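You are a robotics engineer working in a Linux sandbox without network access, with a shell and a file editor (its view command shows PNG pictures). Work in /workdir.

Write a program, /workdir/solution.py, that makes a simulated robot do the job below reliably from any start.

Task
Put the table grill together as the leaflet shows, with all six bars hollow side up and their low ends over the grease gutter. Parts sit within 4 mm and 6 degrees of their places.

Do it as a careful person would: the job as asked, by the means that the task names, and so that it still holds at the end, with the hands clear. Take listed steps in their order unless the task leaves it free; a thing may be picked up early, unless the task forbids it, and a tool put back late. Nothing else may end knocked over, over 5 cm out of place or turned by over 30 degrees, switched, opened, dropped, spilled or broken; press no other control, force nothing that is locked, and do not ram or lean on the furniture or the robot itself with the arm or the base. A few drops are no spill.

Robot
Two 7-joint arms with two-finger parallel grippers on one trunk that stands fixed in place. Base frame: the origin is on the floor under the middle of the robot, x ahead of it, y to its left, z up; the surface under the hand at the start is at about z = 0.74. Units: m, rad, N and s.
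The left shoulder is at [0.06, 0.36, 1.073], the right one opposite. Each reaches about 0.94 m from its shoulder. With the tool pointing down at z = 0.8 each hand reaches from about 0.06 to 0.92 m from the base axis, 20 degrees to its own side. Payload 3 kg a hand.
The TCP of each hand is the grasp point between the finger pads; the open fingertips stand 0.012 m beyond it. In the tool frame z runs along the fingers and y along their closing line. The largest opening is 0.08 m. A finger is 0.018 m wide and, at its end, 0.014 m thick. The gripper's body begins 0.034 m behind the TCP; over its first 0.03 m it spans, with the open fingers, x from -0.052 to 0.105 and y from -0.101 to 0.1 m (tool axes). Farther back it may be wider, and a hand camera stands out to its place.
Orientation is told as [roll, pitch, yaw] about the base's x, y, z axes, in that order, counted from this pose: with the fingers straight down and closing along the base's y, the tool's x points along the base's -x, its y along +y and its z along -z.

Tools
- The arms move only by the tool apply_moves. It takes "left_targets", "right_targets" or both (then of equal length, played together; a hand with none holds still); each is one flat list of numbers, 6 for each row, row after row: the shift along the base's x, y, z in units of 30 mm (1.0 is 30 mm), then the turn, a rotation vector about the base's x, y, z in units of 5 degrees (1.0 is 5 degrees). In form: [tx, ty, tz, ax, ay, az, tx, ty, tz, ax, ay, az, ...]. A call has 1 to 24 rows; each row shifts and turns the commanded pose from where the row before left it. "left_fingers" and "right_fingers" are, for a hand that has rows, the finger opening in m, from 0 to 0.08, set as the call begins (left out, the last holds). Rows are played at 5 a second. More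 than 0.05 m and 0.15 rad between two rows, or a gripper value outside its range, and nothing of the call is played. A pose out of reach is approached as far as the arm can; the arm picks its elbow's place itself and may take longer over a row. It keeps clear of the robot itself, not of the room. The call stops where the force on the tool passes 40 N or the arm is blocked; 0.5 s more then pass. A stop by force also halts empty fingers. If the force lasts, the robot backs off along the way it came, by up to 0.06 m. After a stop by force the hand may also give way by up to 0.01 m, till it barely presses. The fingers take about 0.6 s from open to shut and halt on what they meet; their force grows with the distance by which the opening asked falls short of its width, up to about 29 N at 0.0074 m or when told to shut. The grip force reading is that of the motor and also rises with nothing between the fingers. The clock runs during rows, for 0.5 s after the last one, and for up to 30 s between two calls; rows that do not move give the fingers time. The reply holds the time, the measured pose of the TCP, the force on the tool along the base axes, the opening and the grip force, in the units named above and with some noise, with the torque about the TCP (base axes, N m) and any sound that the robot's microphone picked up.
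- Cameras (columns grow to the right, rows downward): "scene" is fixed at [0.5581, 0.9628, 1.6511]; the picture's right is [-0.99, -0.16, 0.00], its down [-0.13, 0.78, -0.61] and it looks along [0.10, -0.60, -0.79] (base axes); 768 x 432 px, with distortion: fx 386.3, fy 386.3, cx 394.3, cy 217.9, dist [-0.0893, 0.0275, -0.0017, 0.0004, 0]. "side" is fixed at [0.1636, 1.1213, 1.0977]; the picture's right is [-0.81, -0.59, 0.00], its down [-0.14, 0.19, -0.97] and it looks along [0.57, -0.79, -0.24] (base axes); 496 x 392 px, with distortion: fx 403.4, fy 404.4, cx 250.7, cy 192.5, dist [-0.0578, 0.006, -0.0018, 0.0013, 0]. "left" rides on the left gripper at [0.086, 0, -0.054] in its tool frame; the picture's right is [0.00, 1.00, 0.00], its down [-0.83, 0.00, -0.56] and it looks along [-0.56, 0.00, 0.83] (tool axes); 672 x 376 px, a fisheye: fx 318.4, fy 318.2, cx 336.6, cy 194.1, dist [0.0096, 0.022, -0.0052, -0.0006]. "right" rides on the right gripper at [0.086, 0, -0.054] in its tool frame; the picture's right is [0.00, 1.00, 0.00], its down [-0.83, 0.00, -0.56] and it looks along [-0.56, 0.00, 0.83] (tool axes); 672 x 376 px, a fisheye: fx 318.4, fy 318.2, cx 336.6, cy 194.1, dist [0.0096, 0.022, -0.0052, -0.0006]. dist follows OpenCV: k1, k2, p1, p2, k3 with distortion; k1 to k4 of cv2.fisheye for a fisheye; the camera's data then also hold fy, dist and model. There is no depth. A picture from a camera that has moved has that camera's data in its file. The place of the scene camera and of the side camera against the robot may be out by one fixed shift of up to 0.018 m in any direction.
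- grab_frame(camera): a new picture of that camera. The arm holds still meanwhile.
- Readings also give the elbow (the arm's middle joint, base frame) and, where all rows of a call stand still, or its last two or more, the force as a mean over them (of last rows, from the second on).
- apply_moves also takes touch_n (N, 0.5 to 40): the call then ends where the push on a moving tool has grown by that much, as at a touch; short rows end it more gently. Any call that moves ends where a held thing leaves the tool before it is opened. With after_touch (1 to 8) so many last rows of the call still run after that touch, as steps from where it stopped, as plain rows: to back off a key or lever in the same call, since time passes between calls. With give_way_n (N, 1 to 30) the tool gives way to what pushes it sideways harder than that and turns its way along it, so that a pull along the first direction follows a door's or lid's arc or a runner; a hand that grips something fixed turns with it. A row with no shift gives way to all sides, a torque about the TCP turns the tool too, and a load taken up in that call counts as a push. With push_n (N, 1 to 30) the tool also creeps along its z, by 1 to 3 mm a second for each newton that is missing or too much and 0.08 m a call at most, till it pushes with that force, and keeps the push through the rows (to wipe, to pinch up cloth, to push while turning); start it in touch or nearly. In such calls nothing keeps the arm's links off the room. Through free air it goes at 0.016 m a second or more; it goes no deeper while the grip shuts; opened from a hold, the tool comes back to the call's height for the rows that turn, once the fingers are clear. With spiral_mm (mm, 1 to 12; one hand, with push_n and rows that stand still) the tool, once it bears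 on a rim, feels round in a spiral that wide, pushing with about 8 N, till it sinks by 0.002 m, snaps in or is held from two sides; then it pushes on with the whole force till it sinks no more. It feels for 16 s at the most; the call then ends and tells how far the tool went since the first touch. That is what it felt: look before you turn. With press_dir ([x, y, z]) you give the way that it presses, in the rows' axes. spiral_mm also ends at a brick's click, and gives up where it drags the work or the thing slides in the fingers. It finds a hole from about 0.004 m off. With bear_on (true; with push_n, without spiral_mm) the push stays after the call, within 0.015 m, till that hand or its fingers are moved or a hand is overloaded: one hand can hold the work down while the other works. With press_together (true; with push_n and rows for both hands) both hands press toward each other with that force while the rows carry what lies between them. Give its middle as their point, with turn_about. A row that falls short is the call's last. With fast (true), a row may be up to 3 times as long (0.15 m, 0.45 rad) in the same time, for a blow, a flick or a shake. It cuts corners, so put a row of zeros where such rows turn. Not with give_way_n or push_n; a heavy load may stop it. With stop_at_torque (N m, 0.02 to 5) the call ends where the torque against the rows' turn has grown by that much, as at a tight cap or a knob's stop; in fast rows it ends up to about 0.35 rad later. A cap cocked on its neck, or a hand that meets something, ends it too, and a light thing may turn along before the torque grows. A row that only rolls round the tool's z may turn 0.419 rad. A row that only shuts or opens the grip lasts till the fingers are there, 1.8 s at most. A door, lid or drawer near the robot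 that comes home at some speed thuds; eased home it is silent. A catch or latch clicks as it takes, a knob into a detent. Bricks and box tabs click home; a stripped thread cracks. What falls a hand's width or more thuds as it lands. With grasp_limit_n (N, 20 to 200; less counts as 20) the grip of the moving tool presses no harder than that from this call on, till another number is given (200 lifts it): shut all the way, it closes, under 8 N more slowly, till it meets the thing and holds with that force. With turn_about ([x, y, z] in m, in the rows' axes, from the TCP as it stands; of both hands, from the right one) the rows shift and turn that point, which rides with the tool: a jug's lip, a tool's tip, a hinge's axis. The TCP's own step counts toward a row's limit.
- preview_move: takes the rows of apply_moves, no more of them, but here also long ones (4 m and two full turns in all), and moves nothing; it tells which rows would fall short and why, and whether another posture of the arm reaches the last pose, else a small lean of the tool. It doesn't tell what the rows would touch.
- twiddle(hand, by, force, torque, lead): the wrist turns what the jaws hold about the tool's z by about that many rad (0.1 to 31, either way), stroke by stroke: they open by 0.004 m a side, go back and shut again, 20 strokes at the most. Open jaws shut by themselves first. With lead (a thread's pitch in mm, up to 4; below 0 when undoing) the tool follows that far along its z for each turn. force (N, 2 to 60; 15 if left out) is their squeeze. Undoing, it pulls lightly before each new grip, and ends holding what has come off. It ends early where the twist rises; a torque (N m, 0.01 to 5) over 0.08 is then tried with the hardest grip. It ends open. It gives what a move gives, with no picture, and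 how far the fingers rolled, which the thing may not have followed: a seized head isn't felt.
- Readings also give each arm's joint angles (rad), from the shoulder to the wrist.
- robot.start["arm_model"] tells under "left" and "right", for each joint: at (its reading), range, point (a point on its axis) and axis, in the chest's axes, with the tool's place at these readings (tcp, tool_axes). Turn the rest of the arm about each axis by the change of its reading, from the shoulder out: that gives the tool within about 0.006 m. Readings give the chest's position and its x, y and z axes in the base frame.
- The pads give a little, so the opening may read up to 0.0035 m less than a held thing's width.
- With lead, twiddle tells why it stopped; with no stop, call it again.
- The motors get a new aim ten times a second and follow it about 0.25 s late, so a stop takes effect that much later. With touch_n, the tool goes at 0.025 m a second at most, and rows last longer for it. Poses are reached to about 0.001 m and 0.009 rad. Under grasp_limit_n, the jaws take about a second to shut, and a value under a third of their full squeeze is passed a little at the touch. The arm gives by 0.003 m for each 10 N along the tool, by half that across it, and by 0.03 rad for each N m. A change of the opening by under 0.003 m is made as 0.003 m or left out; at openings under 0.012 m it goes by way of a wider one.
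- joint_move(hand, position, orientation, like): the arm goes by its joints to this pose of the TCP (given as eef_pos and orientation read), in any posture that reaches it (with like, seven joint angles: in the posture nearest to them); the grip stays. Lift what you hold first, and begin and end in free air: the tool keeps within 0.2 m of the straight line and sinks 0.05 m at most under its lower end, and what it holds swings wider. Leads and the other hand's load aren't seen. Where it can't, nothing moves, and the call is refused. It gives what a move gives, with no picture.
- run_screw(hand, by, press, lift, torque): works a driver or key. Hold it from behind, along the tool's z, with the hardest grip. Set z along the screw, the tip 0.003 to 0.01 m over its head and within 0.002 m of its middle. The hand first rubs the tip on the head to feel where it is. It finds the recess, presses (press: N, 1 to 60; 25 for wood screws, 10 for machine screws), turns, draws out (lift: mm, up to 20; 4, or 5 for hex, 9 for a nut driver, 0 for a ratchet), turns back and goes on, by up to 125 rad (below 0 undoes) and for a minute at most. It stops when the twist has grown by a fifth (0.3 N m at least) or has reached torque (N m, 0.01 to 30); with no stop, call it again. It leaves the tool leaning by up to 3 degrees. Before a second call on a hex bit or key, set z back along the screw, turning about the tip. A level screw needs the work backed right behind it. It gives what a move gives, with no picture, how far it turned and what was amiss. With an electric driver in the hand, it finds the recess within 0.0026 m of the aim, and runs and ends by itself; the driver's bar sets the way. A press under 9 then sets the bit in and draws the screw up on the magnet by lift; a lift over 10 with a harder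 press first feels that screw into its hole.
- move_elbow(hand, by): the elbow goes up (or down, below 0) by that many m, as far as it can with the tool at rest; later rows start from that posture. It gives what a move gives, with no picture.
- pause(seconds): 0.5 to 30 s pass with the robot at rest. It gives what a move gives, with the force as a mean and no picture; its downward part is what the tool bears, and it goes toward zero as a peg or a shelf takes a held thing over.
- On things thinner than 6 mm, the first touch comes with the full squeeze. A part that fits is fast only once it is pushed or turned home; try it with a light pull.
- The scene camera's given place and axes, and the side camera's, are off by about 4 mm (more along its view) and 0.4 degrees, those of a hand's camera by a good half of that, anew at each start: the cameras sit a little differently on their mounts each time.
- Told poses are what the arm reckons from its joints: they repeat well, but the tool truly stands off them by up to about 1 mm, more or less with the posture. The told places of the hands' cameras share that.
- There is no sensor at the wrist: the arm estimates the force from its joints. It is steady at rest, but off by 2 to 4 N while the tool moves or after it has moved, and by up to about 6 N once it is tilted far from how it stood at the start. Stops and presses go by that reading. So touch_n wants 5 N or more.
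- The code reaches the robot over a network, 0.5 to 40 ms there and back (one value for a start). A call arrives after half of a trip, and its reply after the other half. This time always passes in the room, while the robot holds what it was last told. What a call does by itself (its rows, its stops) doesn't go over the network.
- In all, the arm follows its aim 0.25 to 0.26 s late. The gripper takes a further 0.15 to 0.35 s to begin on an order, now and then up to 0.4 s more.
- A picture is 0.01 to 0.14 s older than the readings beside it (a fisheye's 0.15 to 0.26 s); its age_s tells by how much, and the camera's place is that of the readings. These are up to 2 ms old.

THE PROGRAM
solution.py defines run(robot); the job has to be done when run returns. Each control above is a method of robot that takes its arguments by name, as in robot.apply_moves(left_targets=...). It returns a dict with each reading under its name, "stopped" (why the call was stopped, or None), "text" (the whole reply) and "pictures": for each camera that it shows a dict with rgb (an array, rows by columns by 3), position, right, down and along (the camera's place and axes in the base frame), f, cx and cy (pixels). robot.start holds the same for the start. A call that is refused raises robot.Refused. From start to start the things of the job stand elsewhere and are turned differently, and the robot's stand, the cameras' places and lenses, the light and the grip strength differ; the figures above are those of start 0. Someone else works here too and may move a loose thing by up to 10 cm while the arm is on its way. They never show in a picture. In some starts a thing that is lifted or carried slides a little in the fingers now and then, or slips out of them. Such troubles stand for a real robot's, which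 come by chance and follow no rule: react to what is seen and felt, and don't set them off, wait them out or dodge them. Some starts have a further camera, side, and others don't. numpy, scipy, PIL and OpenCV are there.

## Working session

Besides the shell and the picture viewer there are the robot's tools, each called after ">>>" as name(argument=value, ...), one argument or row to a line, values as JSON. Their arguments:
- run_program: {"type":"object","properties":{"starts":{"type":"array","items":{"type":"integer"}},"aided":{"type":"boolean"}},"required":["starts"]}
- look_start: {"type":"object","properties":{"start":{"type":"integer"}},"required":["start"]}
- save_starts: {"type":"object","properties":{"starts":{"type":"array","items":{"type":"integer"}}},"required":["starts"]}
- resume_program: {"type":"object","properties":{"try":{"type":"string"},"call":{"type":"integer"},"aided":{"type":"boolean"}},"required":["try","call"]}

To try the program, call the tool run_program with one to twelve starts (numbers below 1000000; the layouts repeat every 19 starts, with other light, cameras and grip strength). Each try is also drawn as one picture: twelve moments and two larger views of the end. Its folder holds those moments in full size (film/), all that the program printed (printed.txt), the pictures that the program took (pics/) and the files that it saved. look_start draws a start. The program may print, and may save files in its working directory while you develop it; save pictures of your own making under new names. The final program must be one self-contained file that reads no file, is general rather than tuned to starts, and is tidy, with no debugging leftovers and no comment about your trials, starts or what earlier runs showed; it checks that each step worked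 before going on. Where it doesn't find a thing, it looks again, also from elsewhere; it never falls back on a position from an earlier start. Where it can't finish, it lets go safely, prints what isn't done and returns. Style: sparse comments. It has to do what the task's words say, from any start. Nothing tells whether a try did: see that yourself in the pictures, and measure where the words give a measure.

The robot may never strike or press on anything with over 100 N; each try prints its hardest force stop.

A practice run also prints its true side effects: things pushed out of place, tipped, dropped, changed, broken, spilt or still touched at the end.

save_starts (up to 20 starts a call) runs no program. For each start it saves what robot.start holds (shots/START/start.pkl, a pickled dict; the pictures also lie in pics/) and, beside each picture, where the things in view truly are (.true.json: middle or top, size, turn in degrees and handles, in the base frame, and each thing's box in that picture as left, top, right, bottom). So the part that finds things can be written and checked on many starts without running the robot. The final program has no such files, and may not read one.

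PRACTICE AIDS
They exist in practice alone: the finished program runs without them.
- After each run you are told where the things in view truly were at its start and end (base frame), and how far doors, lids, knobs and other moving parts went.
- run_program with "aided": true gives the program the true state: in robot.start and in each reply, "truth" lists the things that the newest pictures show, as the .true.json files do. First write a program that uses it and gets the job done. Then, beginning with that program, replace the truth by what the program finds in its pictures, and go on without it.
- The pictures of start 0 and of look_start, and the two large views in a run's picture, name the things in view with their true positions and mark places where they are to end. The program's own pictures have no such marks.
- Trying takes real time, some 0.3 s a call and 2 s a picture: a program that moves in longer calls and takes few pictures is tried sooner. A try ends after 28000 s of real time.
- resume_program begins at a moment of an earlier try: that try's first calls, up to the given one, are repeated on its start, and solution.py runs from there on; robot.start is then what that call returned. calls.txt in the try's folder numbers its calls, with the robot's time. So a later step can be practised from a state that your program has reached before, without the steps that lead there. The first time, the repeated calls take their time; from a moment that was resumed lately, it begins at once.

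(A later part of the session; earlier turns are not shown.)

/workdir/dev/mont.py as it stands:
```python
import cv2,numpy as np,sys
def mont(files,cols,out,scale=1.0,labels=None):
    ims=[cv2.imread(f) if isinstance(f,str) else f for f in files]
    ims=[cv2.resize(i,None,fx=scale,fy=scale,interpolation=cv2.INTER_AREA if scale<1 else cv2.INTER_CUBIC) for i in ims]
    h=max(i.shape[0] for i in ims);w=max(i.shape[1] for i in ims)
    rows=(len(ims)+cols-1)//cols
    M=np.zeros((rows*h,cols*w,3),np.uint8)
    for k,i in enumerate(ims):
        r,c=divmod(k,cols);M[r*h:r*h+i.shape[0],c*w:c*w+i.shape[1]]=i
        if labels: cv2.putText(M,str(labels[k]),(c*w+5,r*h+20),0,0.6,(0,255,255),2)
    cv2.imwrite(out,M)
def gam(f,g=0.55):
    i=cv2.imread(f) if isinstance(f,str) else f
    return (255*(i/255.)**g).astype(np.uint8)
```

>>> run_program(
  starts=[340,341,342,343,344,345,346,347,348,349,350,351],
)

```text
start 340: the program ran to its end; ended at 559 s after 282 calls; force stops 0; side effects: none; picture: runs/062_start340/film.png
truly, at the start (base frame, m): table brazier middle [0.769, 0.052, 0.789], turned -92.0 degrees; coal pan middle [0.765, 0.523, 0.754], turned 100.0 degrees; grease gutter middle [0.581, 0.12, 0.75], turned 95.0 degrees; notched rail middle [0.803, 0.313, 0.771], turned 3.0 degrees; notched rail middle [0.805, 0.263, 0.771], turned 3.0 degrees; grill bar middle [0.758, -0.184, 0.769], turned -98.0 degrees; grill bar middle [0.753, -0.224, 0.769], turned -98.0 degrees; grill bar middle [0.747, -0.263, 0.769], turned -98.0 degrees; grill bar middle [0.742, -0.303, 0.769], turned -98.0 degrees; grill bar middle [0.737, -0.343, 0.769], turned -98.0 degrees; grill bar middle [0.731, -0.382, 0.769], turned -98.0 degrees; slotted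 block middle [0.804, 0.288, 0.752], turned -87.0 degrees; notched block middle [0.745, -0.283, 0.754], turned -98.0 degrees
truly, at the end (base frame, m): table brazier middle [0.672, 0.048, 0.789], turned -93.0 degrees; coal pan middle [0.689, 0.047, 0.778], turned 87.0 degrees; grease gutter middle [0.59, 0.051, 0.808], turned 88.0 degrees; notched rail middle [0.63, 0.05, 0.823], turned -93.0 degrees; notched rail middle [0.749, 0.045, 0.831], turned -93.0 degrees; grill bar middle [0.676, 0.03, 0.846], turned 88.0 degrees; grill bar middle [0.679, 0.102, 0.846], turned -92.0 degrees; grill bar middle [0.673, -0.042, 0.846], turned -92.0 degrees; grill bar middle [0.682, 0.138, 0.846], turned -92.0 degrees; grill bar middle [0.678, 0.066, 0.846], turned -92.0 degrees; grill bar middle [0.675, -0.006, 0.846], turned -92.0 degrees
The grill is put together.

start 341: the program ran to its end; ended at 529 s after 274 calls; force stops 0; side effects: none; picture: runs/062_start341/film.png
truly, at the start (base frame, m): table brazier middle [0.813, 0.073, 0.789], turned -102.0 degrees; coal pan middle [0.852, 0.469, 0.754], turned 21.0 degrees; grease gutter middle [0.639, 0.054, 0.75], turned 83.0 degrees; notched rail middle [0.74, 0.34, 0.771], turned 0.0 degrees; notched rail middle [0.74, 0.29, 0.771], turned 0.0 degrees; grill bar middle [0.806, -0.187, 0.769], turned -116.0 degrees; grill bar middle [0.789, -0.223, 0.769], turned -116.0 degrees; grill bar middle [0.771, -0.259, 0.769], turned -116.0 degrees; grill bar middle [0.753, -0.295, 0.769], turned -116.0 degrees; grill bar middle [0.736, -0.331, 0.769], turned -116.0 degrees; grill bar middle [0.718, -0.366, 0.769], turned -116.0 degrees; slotted block middle [0.74, 0.315, 0.752], turned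 -90.0 degrees; notched block middle [0.762, -0.277, 0.754], turned -116.0 degrees
truly, at the end (base frame, m): table brazier middle [0.676, 0.042, 0.789], turned -101.0 degrees; coal pan middle [0.694, 0.038, 0.778], turned 79.0 degrees; grease gutter middle [0.596, 0.057, 0.808], turned 79.0 degrees; notched rail middle [0.752, 0.027, 0.831], turned -101.0 degrees; notched rail middle [0.635, 0.05, 0.823], turned -101.0 degrees; grill bar middle [0.663, -0.048, 0.846], turned -101.0 degrees; grill bar middle [0.685, 0.058, 0.846], turned -101.0 degrees; grill bar middle [0.698, 0.129, 0.846], turned -101.0 degrees; grill bar middle [0.691, 0.094, 0.846], turned -101.0 degrees; grill bar middle [0.678, 0.023, 0.846], turned -101.0 degrees; grill bar middle [0.671, -0.012, 0.846], turned -101.0 degrees
The grill is put together.

start 342: the program ran to its end; ended at 498 s after 260 calls; force stops 0; side effects: none; picture: runs/062_start342/film.png
truly, at the start (base frame, m): table brazier middle [0.767, 0.216, 0.789], turned -84.0 degrees; coal pan middle [0.732, 0.678, 0.754], turned 143.0 degrees; grease gutter middle [0.57, 0.243, 0.75], turned -99.0 degrees; notched rail middle [0.802, 0.503, 0.771], turned 9.0 degrees; notched rail middle [0.81, 0.454, 0.771], turned 9.0 degrees; grill bar middle [0.696, -0.001, 0.769], turned -88.0 degrees; grill bar middle [0.697, -0.041, 0.769], turned -88.0 degrees; grill bar middle [0.698, -0.081, 0.769], turned -88.0 degrees; grill bar middle [0.699, -0.121, 0.769], turned -88.0 degrees; grill bar middle [0.701, -0.161, 0.769], turned -88.0 degrees; grill bar middle [0.702, -0.201, 0.769], turned -88.0 degrees; notched block middle [0.699, -0.101, 0.754], turned -88.0 degrees; slotted block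 middle [0.806, 0.478, 0.752], turned -81.0 degrees
truly, at the end (base frame, m): table brazier middle [0.767, 0.216, 0.789], turned -84.0 degrees; coal pan middle [0.786, 0.219, 0.778], turned 97.0 degrees; grease gutter middle [0.687, 0.208, 0.808], turned 96.0 degrees; notched rail middle [0.845, 0.225, 0.831], turned -84.0 degrees; notched rail middle [0.726, 0.212, 0.823], turned -84.0 degrees; grill bar middle [0.763, 0.306, 0.846], turned -84.0 degrees; grill bar middle [0.778, 0.163, 0.846], turned -84.0 degrees; grill bar middle [0.773, 0.199, 0.846], turned -84.0 degrees; grill bar middle [0.77, 0.235, 0.846], turned -84.0 degrees; grill bar middle [0.767, 0.271, 0.846], turned -84.0 degrees; grill bar middle [0.782, 0.127, 0.846], turned -84.0 degrees
Trying again: the rail has left the fingers.
The grill is put together.

start 343: the program ran to its end; ended at 561 s after 280 calls; force stops 0; side effects: none; picture: runs/062_start343/film.png
truly, at the start (base frame, m): table brazier middle [0.752, 0.23, 0.789], turned -174.0 degrees; coal pan middle [0.796, 0.633, 0.754], turned -105.0 degrees; grease gutter middle [0.732, 0.046, 0.75], turned -179.0 degrees; notched rail middle [0.737, 0.452, 0.771], turned 1.0 degrees; notched rail middle [0.738, 0.402, 0.771], turned 1.0 degrees; grill bar middle [0.83, -0.066, 0.769], turned -88.0 degrees; grill bar middle [0.831, -0.106, 0.769], turned -88.0 degrees; grill bar middle [0.832, -0.146, 0.769], turned -88.0 degrees; grill bar middle [0.833, -0.186, 0.769], turned -88.0 degrees; grill bar middle [0.834, -0.226, 0.769], turned -88.0 degrees; grill bar middle [0.836, -0.266, 0.769], turned -88.0 degrees
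truly, at the end (base frame, m): table brazier middle [0.66, 0.094, 0.789], turned -173.0 degrees; coal pan middle [0.662, 0.076, 0.778], turned -173.0 degrees; grease gutter middle [0.651, 0.175, 0.808], turned 7.0 degrees; notched rail middle [0.655, 0.136, 0.823], turned 7.0 degrees; notched rail middle [0.669, 0.017, 0.831], turned 7.0 degrees; grill bar middle [0.643, 0.086, 0.846], turned -173.0 degrees; grill bar middle [0.714, 0.095, 0.846], turned 7.0 degrees; grill bar middle [0.75, 0.098, 0.846], turned 7.0 degrees; grill bar middle [0.607, 0.082, 0.846], turned 7.0 degrees; grill bar middle [0.678, 0.091, 0.846], turned 7.0 degrees; grill bar middle [0.571, 0.077, 0.846], turned 7.0 degrees
The grill is put together.

start 344: the program ran to its end; ended at 522 s after 265 calls; force stops 0; side effects: none; picture: runs/062_start344/film.png
truly, at the start (base frame, m): table brazier middle [0.748, 0.165, 0.789], turned -93.0 degrees; coal pan middle [0.729, 0.659, 0.754], turned 50.0 degrees; grease gutter middle [0.603, -0.017, 0.75], turned 88.0 degrees; notched rail middle [0.811, 0.451, 0.771], turned 11.0 degrees; notched rail middle [0.82, 0.402, 0.771], turned 11.0 degrees; grill bar middle [0.765, -0.034, 0.769], turned -88.0 degrees; grill bar middle [0.766, -0.074, 0.769], turned -88.0 degrees; grill bar middle [0.768, -0.114, 0.769], turned -88.0 degrees; grill bar middle [0.769, -0.154, 0.769], turned -88.0 degrees; grill bar middle [0.77, -0.194, 0.769], turned -88.0 degrees; grill bar middle [0.771, -0.234, 0.769], turned -88.0 degrees; notched block middle [0.768, -0.134, 0.754], turned -88.0 degrees
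truly, at the end (base frame, m): table brazier middle [0.708, 0.198, 0.789], turned -94.0 degrees; coal pan middle [0.726, 0.197, 0.778], turned -94.0 degrees; grease gutter middle [0.627, 0.204, 0.808], turned 86.0 degrees; notched rail middle [0.785, 0.194, 0.831], turned -94.0 degrees; notched rail middle [0.666, 0.201, 0.823], turned -94.0 degrees; grill bar middle [0.712, 0.216, 0.846], turned -94.0 degrees; grill bar middle [0.716, 0.252, 0.846], turned -94.0 degrees; grill bar middle [0.718, 0.288, 0.846], turned -94.0 degrees; grill bar middle [0.707, 0.109, 0.846], turned -94.0 degrees; grill bar middle [0.709, 0.144, 0.846], turned -94.0 degrees; grill bar middle [0.712, 0.18, 0.846], turned -94.0 degrees
The grill is put together.

start 345: the program ran to its end; ended at 581 s after 290 calls; force stops 0; side effects: none; picture: runs/062_start345/film.png
truly, at the start (base frame, m): table brazier middle [0.75, 0.168, 0.789], turned -92.0 degrees; coal pan middle [0.723, 0.635, 0.754], turned 68.0 degrees; grease gutter middle [0.592, 0.066, 0.75], turned -100.0 degrees; notched rail middle [0.805, 0.444, 0.771], turned -2.0 degrees; notched rail middle [0.803, 0.394, 0.771], turned -2.0 degrees; grill bar middle [0.84, -0.076, 0.769], turned -120.0 degrees; grill bar middle [0.82, -0.111, 0.769], turned -120.0 degrees; grill bar middle [0.8, -0.146, 0.769], turned -120.0 degrees; grill bar middle [0.78, -0.181, 0.769], turned -120.0 degrees; grill bar middle [0.761, -0.215, 0.769], turned -120.0 degrees; grill bar middle [0.741, -0.25, 0.769], turned -120.0 degrees; notched block middle [0.79, -0.163, 0.754], turned -120.0 degrees; slotted block middle [0.804, 0.419, 0.752], turned -92.0 degrees
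truly, at the end (base frame, m): table brazier middle [0.653, 0.152, 0.789], turned -92.0 degrees; coal pan middle [0.671, 0.151, 0.778], turned 88.0 degrees; grease gutter middle [0.572, 0.156, 0.808], turned -92.0 degrees; notched rail middle [0.611, 0.154, 0.823], turned -92.0 degrees; notched rail middle [0.731, 0.15, 0.831], turned -92.0 degrees; grill bar middle [0.661, 0.242, 0.846], turned -92.0 degrees; grill bar middle [0.66, 0.206, 0.846], turned -92.0 degrees; grill bar middle [0.659, 0.17, 0.846], turned -92.0 degrees; grill bar middle [0.657, 0.098, 0.846], turned -92.0 degrees; grill bar middle [0.657, 0.134, 0.846], turned -92.0 degrees; grill bar middle [0.655, 0.062, 0.846], turned -92.0 degrees
Trying again: the gutter is no longer where it was.
The grill is put together.

start 346: the program ran to its end; ended at 500 s after 262 calls; force stops 0; side effects: none; picture: runs/062_start346/film.png
truly, at the start (base frame, m): table brazier middle [0.778, 0.216, 0.789], turned -87.0 degrees; coal pan middle [0.781, 0.685, 0.754], turned 149.0 degrees; grease gutter middle [0.634, 0.341, 0.75], turned -92.0 degrees; notched rail middle [0.779, 0.533, 0.771], turned -1.0 degrees; notched rail middle [0.778, 0.483, 0.771], turned -1.0 degrees; grill bar middle [0.685, -0.012, 0.769], turned -68.0 degrees; grill bar middle [0.701, -0.049, 0.769], turned -68.0 degrees; grill bar middle [0.716, -0.086, 0.769], turned -68.0 degrees; grill bar middle [0.731, -0.123, 0.769], turned -68.0 degrees; grill bar middle [0.746, -0.16, 0.769], turned -68.0 degrees; grill bar middle [0.762, -0.197, 0.769], turned -68.0 degrees; notched block middle [0.723, -0.104, 0.754], turned -68.0 degrees
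truly, at the end (base frame, m): table brazier middle [0.778, 0.216, 0.789], turned -87.0 degrees; coal pan middle [0.796, 0.218, 0.778], turned 93.0 degrees; grease gutter middle [0.696, 0.211, 0.808], turned -86.0 degrees; notched rail middle [0.736, 0.213, 0.823], turned -87.0 degrees; notched rail middle [0.855, 0.221, 0.831], turned -87.0 degrees; grill bar middle [0.784, 0.198, 0.846], turned -86.0 degrees; grill bar middle [0.782, 0.234, 0.846], turned -86.0 degrees; grill bar middle [0.779, 0.27, 0.846], turned -86.0 degrees; grill bar middle [0.777, 0.306, 0.846], turned -86.0 degrees; grill bar middle [0.788, 0.126, 0.846], turned -86.0 degrees; grill bar middle [0.786, 0.162, 0.846], turned -86.0 degrees
Trying again: the coal pan is no longer where it was.
The grill is put together.

start 347: the program ran to its end; ended at 548 s after 277 calls; force stops 0; side effects: none; picture: runs/062_start347/film.png
truly, at the start (base frame, m): table brazier middle [0.843, 0.012, 0.789], turned -92.0 degrees; coal pan middle [0.84, 0.482, 0.754], turned 8.0 degrees; grease gutter middle [0.638, 0.007, 0.75], turned 84.0 degrees; notched rail middle [0.794, 0.298, 0.771], turned 8.0 degrees; notched rail middle [0.8, 0.249, 0.771], turned 8.0 degrees; grill bar middle [0.786, -0.204, 0.769], turned -89.0 degrees; grill bar middle [0.786, -0.244, 0.769], turned -89.0 degrees; grill bar middle [0.787, -0.284, 0.769], turned -89.0 degrees; grill bar middle [0.788, -0.324, 0.769], turned -89.0 degrees; grill bar middle [0.789, -0.364, 0.769], turned -89.0 degrees; grill bar middle [0.79, -0.404, 0.769], turned -89.0 degrees; slotted block middle [0.797, 0.273, 0.752], turned -82.0 degrees
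truly, at the end (base frame, m): table brazier middle [0.665, 0.052, 0.789], turned -92.0 degrees; coal pan middle [0.683, 0.052, 0.778], turned 88.0 degrees; grease gutter middle [0.585, 0.055, 0.808], turned 87.0 degrees; notched rail middle [0.623, 0.054, 0.823], turned -92.0 degrees; notched rail middle [0.743, 0.05, 0.831], turned -92.0 degrees; grill bar middle [0.666, -0.038, 0.846], turned -92.0 degrees; grill bar middle [0.674, 0.142, 0.846], turned -92.0 degrees; grill bar middle [0.671, 0.07, 0.846], turned -92.0 degrees; grill bar middle [0.672, 0.106, 0.846], turned -92.0 degrees; grill bar middle [0.669, 0.034, 0.846], turned -92.0 degrees; grill bar middle [0.668, -0.002, 0.846], turned -92.0 degrees
The grill is put together.

start 348: the program ran to its end; ended at 593 s after 298 calls; force stops 0; side effects: none; picture: runs/062_start348/film.png
truly, at the start (base frame, m): table brazier middle [0.789, 0.171, 0.789], turned -89.0 degrees; coal pan middle [0.681, 0.626, 0.754], turned -92.0 degrees; grease gutter middle [0.622, 0.167, 0.75], turned -78.0 degrees; notched rail middle [0.708, 0.441, 0.771], turned 5.0 degrees; notched rail middle [0.712, 0.391, 0.771], turned 5.0 degrees; grill bar middle [0.665, -0.055, 0.769], turned -78.0 degrees; grill bar middle [0.673, -0.095, 0.769], turned -78.0 degrees; grill bar middle [0.682, -0.134, 0.769], turned -78.0 degrees; grill bar middle [0.69, -0.173, 0.769], turned -78.0 degrees; grill bar middle [0.698, -0.212, 0.769], turned -78.0 degrees; grill bar middle [0.707, -0.251, 0.769], turned -78.0 degrees; notched block middle [0.686, -0.153, 0.754], turned -78.0 degrees; slotted block middle [0.71, 0.416, 0.752], turned -85.0 degrees
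truly, at the end (base frame, m): table brazier middle [0.731, 0.156, 0.789], turned -89.0 degrees; coal pan middle [0.749, 0.157, 0.778], turned -89.0 degrees; grease gutter middle [0.65, 0.155, 0.808], turned -89.0 degrees; notched rail middle [0.809, 0.158, 0.831], turned -89.0 degrees; notched rail middle [0.689, 0.156, 0.823], turned -89.0 degrees; grill bar middle [0.735, 0.247, 0.846], turned -89.0 degrees; grill bar middle [0.736, 0.175, 0.846], turned -89.0 degrees; grill bar middle [0.735, 0.211, 0.846], turned -89.0 degrees; grill bar middle [0.738, 0.067, 0.846], turned -89.0 degrees; grill bar middle [0.737, 0.139, 0.846], turned -89.0 degrees; grill bar middle [0.738, 0.103, 0.846], turned -89.0 degrees
Trying again: the rail has left the fingers.
The grill is put together.

start 349: the program ran to its end; ended at 568 s after 287 calls; force stops 0; side effects: none; picture: runs/062_start349/film.png
truly, at the start (base frame, m): table brazier middle [0.899, 0.104, 0.789], turned -93.0 degrees; coal pan middle [0.833, 0.521, 0.754], turned 164.0 degrees; grease gutter middle [0.684, 0.273, 0.75], turned -99.0 degrees; notched rail middle [0.864, 0.37, 0.771], turned -4.0 degrees; notched rail middle [0.861, 0.32, 0.771], turned -4.0 degrees; grill bar middle [0.773, -0.115, 0.769], turned -98.0 degrees; grill bar middle [0.767, -0.155, 0.769], turned -98.0 degrees; grill bar middle [0.762, -0.194, 0.769], turned -98.0 degrees; grill bar middle [0.756, -0.234, 0.769], turned -98.0 degrees; grill bar middle [0.751, -0.274, 0.769], turned -98.0 degrees; grill bar middle [0.746, -0.313, 0.769], turned -98.0 degrees; notched block middle [0.759, -0.214, 0.754], turned -98.0 degrees
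truly, at the end (base frame, m): table brazier middle [0.721, 0.125, 0.789], turned -93.0 degrees; coal pan middle [0.739, 0.125, 0.778], turned 88.0 degrees; grease gutter middle [0.64, 0.128, 0.808], turned -93.0 degrees; notched rail middle [0.799, 0.122, 0.831], turned -93.0 degrees; notched rail middle [0.679, 0.127, 0.823], turned 87.0 degrees; grill bar middle [0.722, 0.035, 0.846], turned -92.0 degrees; grill bar middle [0.73, 0.215, 0.846], turned -92.0 degrees; grill bar middle [0.724, 0.071, 0.846], turned -92.0 degrees; grill bar middle [0.726, 0.107, 0.846], turned -92.0 degrees; grill bar middle [0.727, 0.143, 0.846], turned -92.0 degrees; grill bar middle [0.729, 0.179, 0.846], turned -92.0 degrees
Trying again: the gutter is no longer where it was.
The grill is put together.

start 350: the program ran to its end; ended at 513 s after 269 calls; force stops 0; side effects: none; picture: runs/062_start350/film.png
truly, at the start (base frame, m): table brazier middle [0.781, 0.201, 0.789], turned 0.0 degrees; coal pan middle [0.662, 0.708, 0.754], turned -67.0 degrees; grease gutter middle [0.711, 0.34, 0.75], turned -4.0 degrees; notched rail middle [0.785, 0.512, 0.771], turned 4.0 degrees; notched rail middle [0.788, 0.462, 0.771], turned 4.0 degrees; grill bar middle [0.639, -0.035, 0.769], turned -56.0 degrees; grill bar middle [0.661, -0.068, 0.769], turned -56.0 degrees; grill bar middle [0.683, -0.102, 0.769], turned -56.0 degrees; grill bar middle [0.706, -0.135, 0.769], turned -56.0 degrees; grill bar middle [0.728, -0.168, 0.769], turned -56.0 degrees; grill bar middle [0.75, -0.202, 0.769], turned -56.0 degrees; notched block middle [0.695, -0.118, 0.754], turned -56.0 degrees
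truly, at the end (base frame, m): table brazier middle [0.724, 0.144, 0.789], turned 0.0 degrees; coal pan middle [0.724, 0.162, 0.778], turned 0.0 degrees; grease gutter middle [0.723, 0.062, 0.808], turned 179.0 degrees; notched rail middle [0.724, 0.221, 0.831], turned 0.0 degrees; notched rail middle [0.724, 0.102, 0.823], turned 0.0 degrees; grill bar middle [0.778, 0.15, 0.846], turned 180.0 degrees; grill bar middle [0.814, 0.149, 0.846], turned 0.0 degrees; grill bar middle [0.742, 0.151, 0.846], turned 180.0 degrees; grill bar middle [0.67, 0.149, 0.846], turned 0.0 degrees; grill bar middle [0.634, 0.15, 0.846], turned 0.0 degrees; grill bar middle [0.706, 0.15, 0.846], turned 0.0 degrees
The grill is put together.

start 351: the program ran to its end; ended at 530 s after 274 calls; force stops 0; side effects: none; picture: runs/062_start351/film.png
truly, at the start (base frame, m): table brazier middle [0.813, 0.06, 0.789], turned -85.0 degrees; coal pan middle [0.749, 0.505, 0.754], turned 57.0 degrees; grease gutter middle [0.623, 0.169, 0.75], turned -86.0 degrees; notched rail middle [0.821, 0.329, 0.771], turned 6.0 degrees; notched rail middle [0.827, 0.279, 0.771], turned 6.0 degrees; grill bar middle [0.742, -0.182, 0.769], turned -95.0 degrees; grill bar middle [0.738, -0.222, 0.769], turned -95.0 degrees; grill bar middle [0.734, -0.262, 0.769], turned -95.0 degrees; grill bar middle [0.731, -0.301, 0.769], turned -95.0 degrees; grill bar middle [0.727, -0.341, 0.769], turned -95.0 degrees; grill bar middle [0.724, -0.381, 0.769], turned -95.0 degrees; notched block middle [0.733, -0.281, 0.754], turned -95.0 degrees; slotted block middle [0.824, 0.304, 0.752], turned -84.0 degrees
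truly, at the end (base frame, m): table brazier middle [0.694, 0.061, 0.789], turned -85.0 degrees; coal pan middle [0.712, 0.064, 0.778], turned 96.0 degrees; grease gutter middle [0.614, 0.054, 0.808], turned -85.0 degrees; notched rail middle [0.772, 0.068, 0.831], turned -85.0 degrees; notched rail middle [0.653, 0.057, 0.823], turned -85.0 degrees; grill bar middle [0.698, 0.079, 0.846], turned -85.0 degrees; grill bar middle [0.701, 0.044, 0.846], turned -85.0 degrees; grill bar middle [0.695, 0.115, 0.846], turned -85.0 degrees; grill bar middle [0.691, 0.151, 0.846], turned -85.0 degrees; grill bar middle [0.704, 0.008, 0.846], turned -85.0 degrees; grill bar middle [0.707, -0.028, 0.846], turned -85.0 degrees
The grill is put together.
```

```bash
cd /workdir && cmp solution.py dev/final_v5.py && cmp solution.py runs/062_start340/solution.py && cat > dev/end062.txt <<'E'
340: 672 48 -93 | 689 47 778 87 | 590 51 808 88 | 630 50 823 -93 749 45 831 -93 | 676 30 846 88 679 102 846 -92 673 -42 846 -92 682 138 846 -92 678 66 846 -92 675 -6 846 -92
341: 676 42 -101 | 694 38 778 79 | 596 57 808 79 | 752 27 831 -101 635 50 823 -101 | 663 -48 846 -101 685 58 846 -101 698 129 846 -101 691 94 846 -101 678 23 846 -101 671 -12 846 -101
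342: 767 216 -84 | 786 219 778 97 | 687 208 808 96 | 845 225 831 -84 726 212 823 -84 | 763 306 846 -84 778 163 846 -84 773 199 846 -84 770 235 846 -84 767 271 846 -84 782 127 846 -84
343: 660 94 -173 | 662 76 778 -173 | 651 175 808 7 | 655 136 823 7 669 17 831 7 | 643 86 846 -173 714 95 846 7 750 98 846 7 607 82 846 7 678 91 846 7 571 77 846 7
344: 708 198 -94 | 726 197 778 -94 | 627 204 808 86 | 785 194 831 -94 666 201 823 -94 | 712 216 846 -94 716 252 846 -94 718 288 846 -94 707 109 846 -94 709 144 846 -94 712 180 846 -94
345: 653 152 -92 | 671 151 778 88 | 572 156 808 -92 | 611 154 823 -92 731 150 831 -92 | 661 242 846 -92 660 206 846 -92 659 170 846 -92 657 98 846 -92 657 134 846 -92 655 62 846 -92
346: 778 216 -87 | 796 218 778 93 | 696 211 808 -86 | 736 213 823 -87 855 221 831 -87 | 784 198 846 -86 782 234 846 -86 779 270 846 -86 777 306 846 -86 788 126 846 -86 786 162 846 -86
347: 665 52 -92 | 683 52 778 88 | 585 55 808 87 | 623 54 823 -92 743 50 831 -92 | 666 -38 846 -92 674 142 846 -92 671 70 846 -92 672 106 846 -92 669 34 846 -92 668 -2 846 -92
348: 731 156 -89 | 749 157 778 -89 | 650 155 808 -89 | 809 158 831 -89 689 156 823 -89 | 735 247 846 -89 736 175 846 -89 735 211 846 -89 738 67 846 -89 737 139 846 -89 738 103 846 -89
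349: 721 125 -93 | 739 125 778 88 | 640 128 808 -93 | 799 122 831 -93 679 127 823 87 | 722 35 846 -92 730 215 846 -92 724 71 846 -92 726 107 846 -92 727 143 846 -92 729 179 846 -92
350: 724 144 0 | 724 162 778 0 | 723 62 808 179 | 724 221 831 0 724 102 823 0 | 778 150 846 180 814 149 846 0 742 151 846 180 670 149 846 0 634 150 846 0 706 150 846 0
351: 694 61 -85 | 712 64 778 96 | 614 54 808 -85 | 772 68 831 -85 653 57 823 -85 | 698 79 846 -85 701 44 846 -85 695 115 846 -85 691 151 846 -85 704 8 846 -85 707 -28 846 -85
E
python3 dev/grade2.py dev/end062.txt
```

```text
340 n 2 6 worst 1.9 mm (1.4-2.3) yaw 1 {'pan': 1.0, 'gut': 1.4, 'rail': 1.4, 'bar': 1.9}
341 n 2 6 worst 1.8 mm (1.5-2.5) yaw 0 {'pan': 0.7, 'gut': 0.6, 'rail': 0.6, 'bar': 1.8}
342 n 2 6 worst 1.9 mm (1.7-2.0) yaw 1 {'pan': 1.6, 'gut': 1.2, 'rail': 0.9, 'bar': 1.9}
343 n 2 6 worst 1.0 mm (1.0-1.8) yaw 0 {'pan': 0.2, 'gut': 0.9, 'rail': 0.7, 'bar': 1.0}
344 n 2 6 worst 3.3 mm (3.1-3.4) yaw 0 {'pan': 0.3, 'gut': 0.4, 'rail': 1.7, 'bar': 3.3}
345 n 2 6 worst 1.4 mm (1.4-2.0) yaw 0 {'pan': 0.4, 'gut': 1.2, 'rail': 0.7, 'bar': 1.4}
346 n 2 6 worst 2.3 mm (1.7-3.1) yaw 1 {'pan': 1.1, 'gut': 1.0, 'rail': 1.3, 'bar': 2.3}
347 n 2 6 worst 1.9 mm (1.5-2.6) yaw 1 {'pan': 0.6, 'gut': 1.5, 'rail': 0.7, 'bar': 1.9}
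348 n 2 6 worst 1.4 mm (1.2-1.8) yaw 0 {'pan': 0.7, 'gut': 0.6, 'rail': 0.7, 'bar': 1.4}
349 n 2 6 worst 1.8 mm (1.1-2.5) yaw 1 {'pan': 0.9, 'gut': 1.3, 'rail': 1.1, 'bar': 1.8}
350 n 2 6 worst 1.1 mm (1.1-1.8) yaw 1 {'pan': 0.0, 'gut': 1.1, 'rail': 1.0, 'bar': 1.0}
351 n 2 6 worst 1.4 mm (1.3-1.9) yaw 1 {'pan': 1.4, 'gut': 1.2, 'rail': 0.9, 'bar': 1.1}
```

View /workdir/runs/062_start348/film.png

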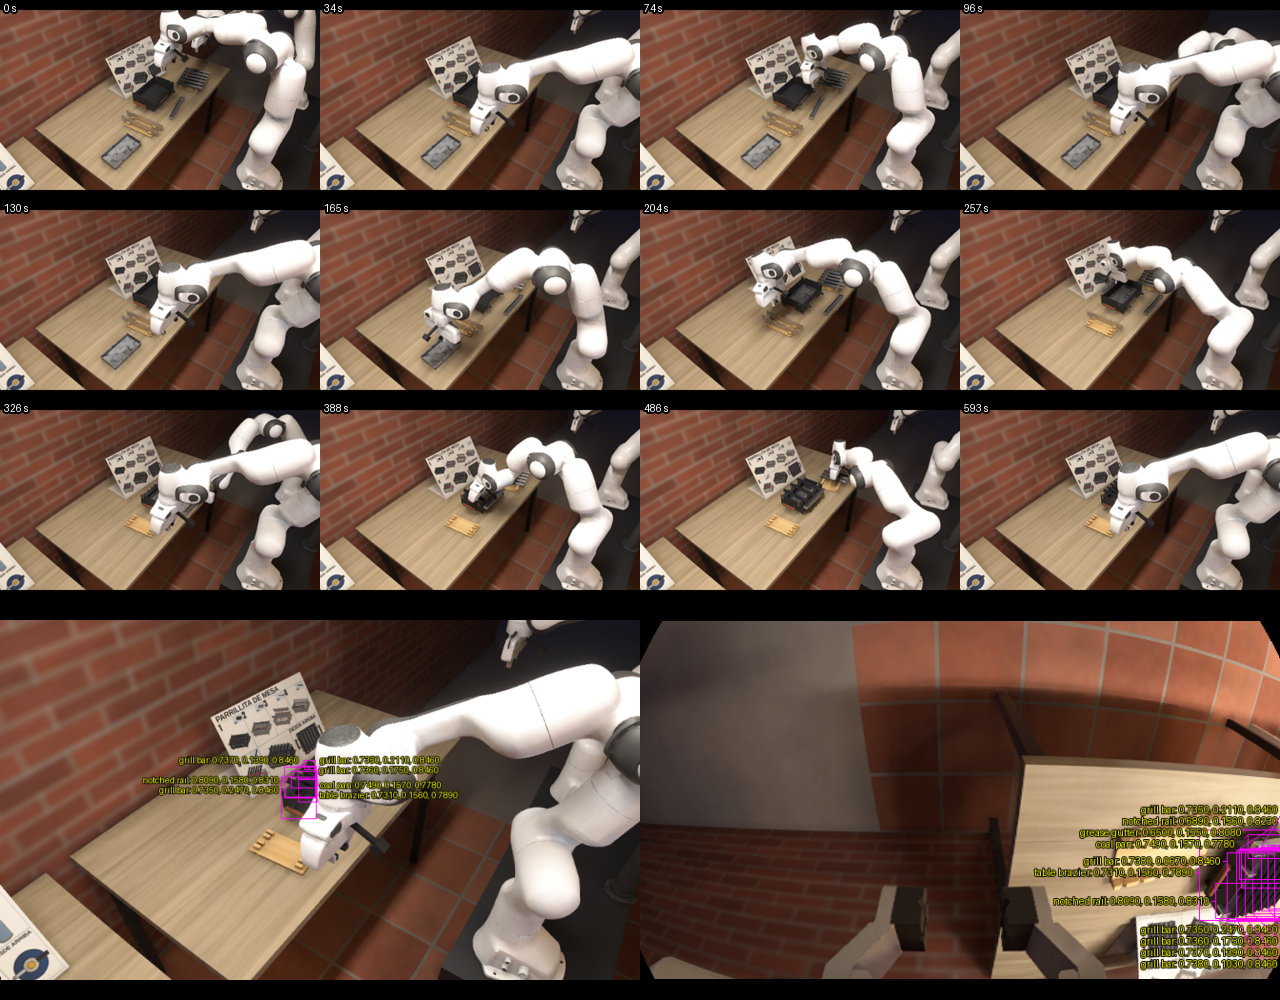

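```bash
cd /workdir/dev && python3 - <<'P'
from mont import *
import glob
fs=[sorted(glob.glob('/workdir/runs/062_start%d/pics/*.png'%s))[-1] for s in (344,348,343,346)]
mont([gam(f,0.6) for f in fs],2,'m1.png',1.1,[f[18:26]+' '+f.split('/')[-1] for f in fs])
P
```

```text
(no output)
```

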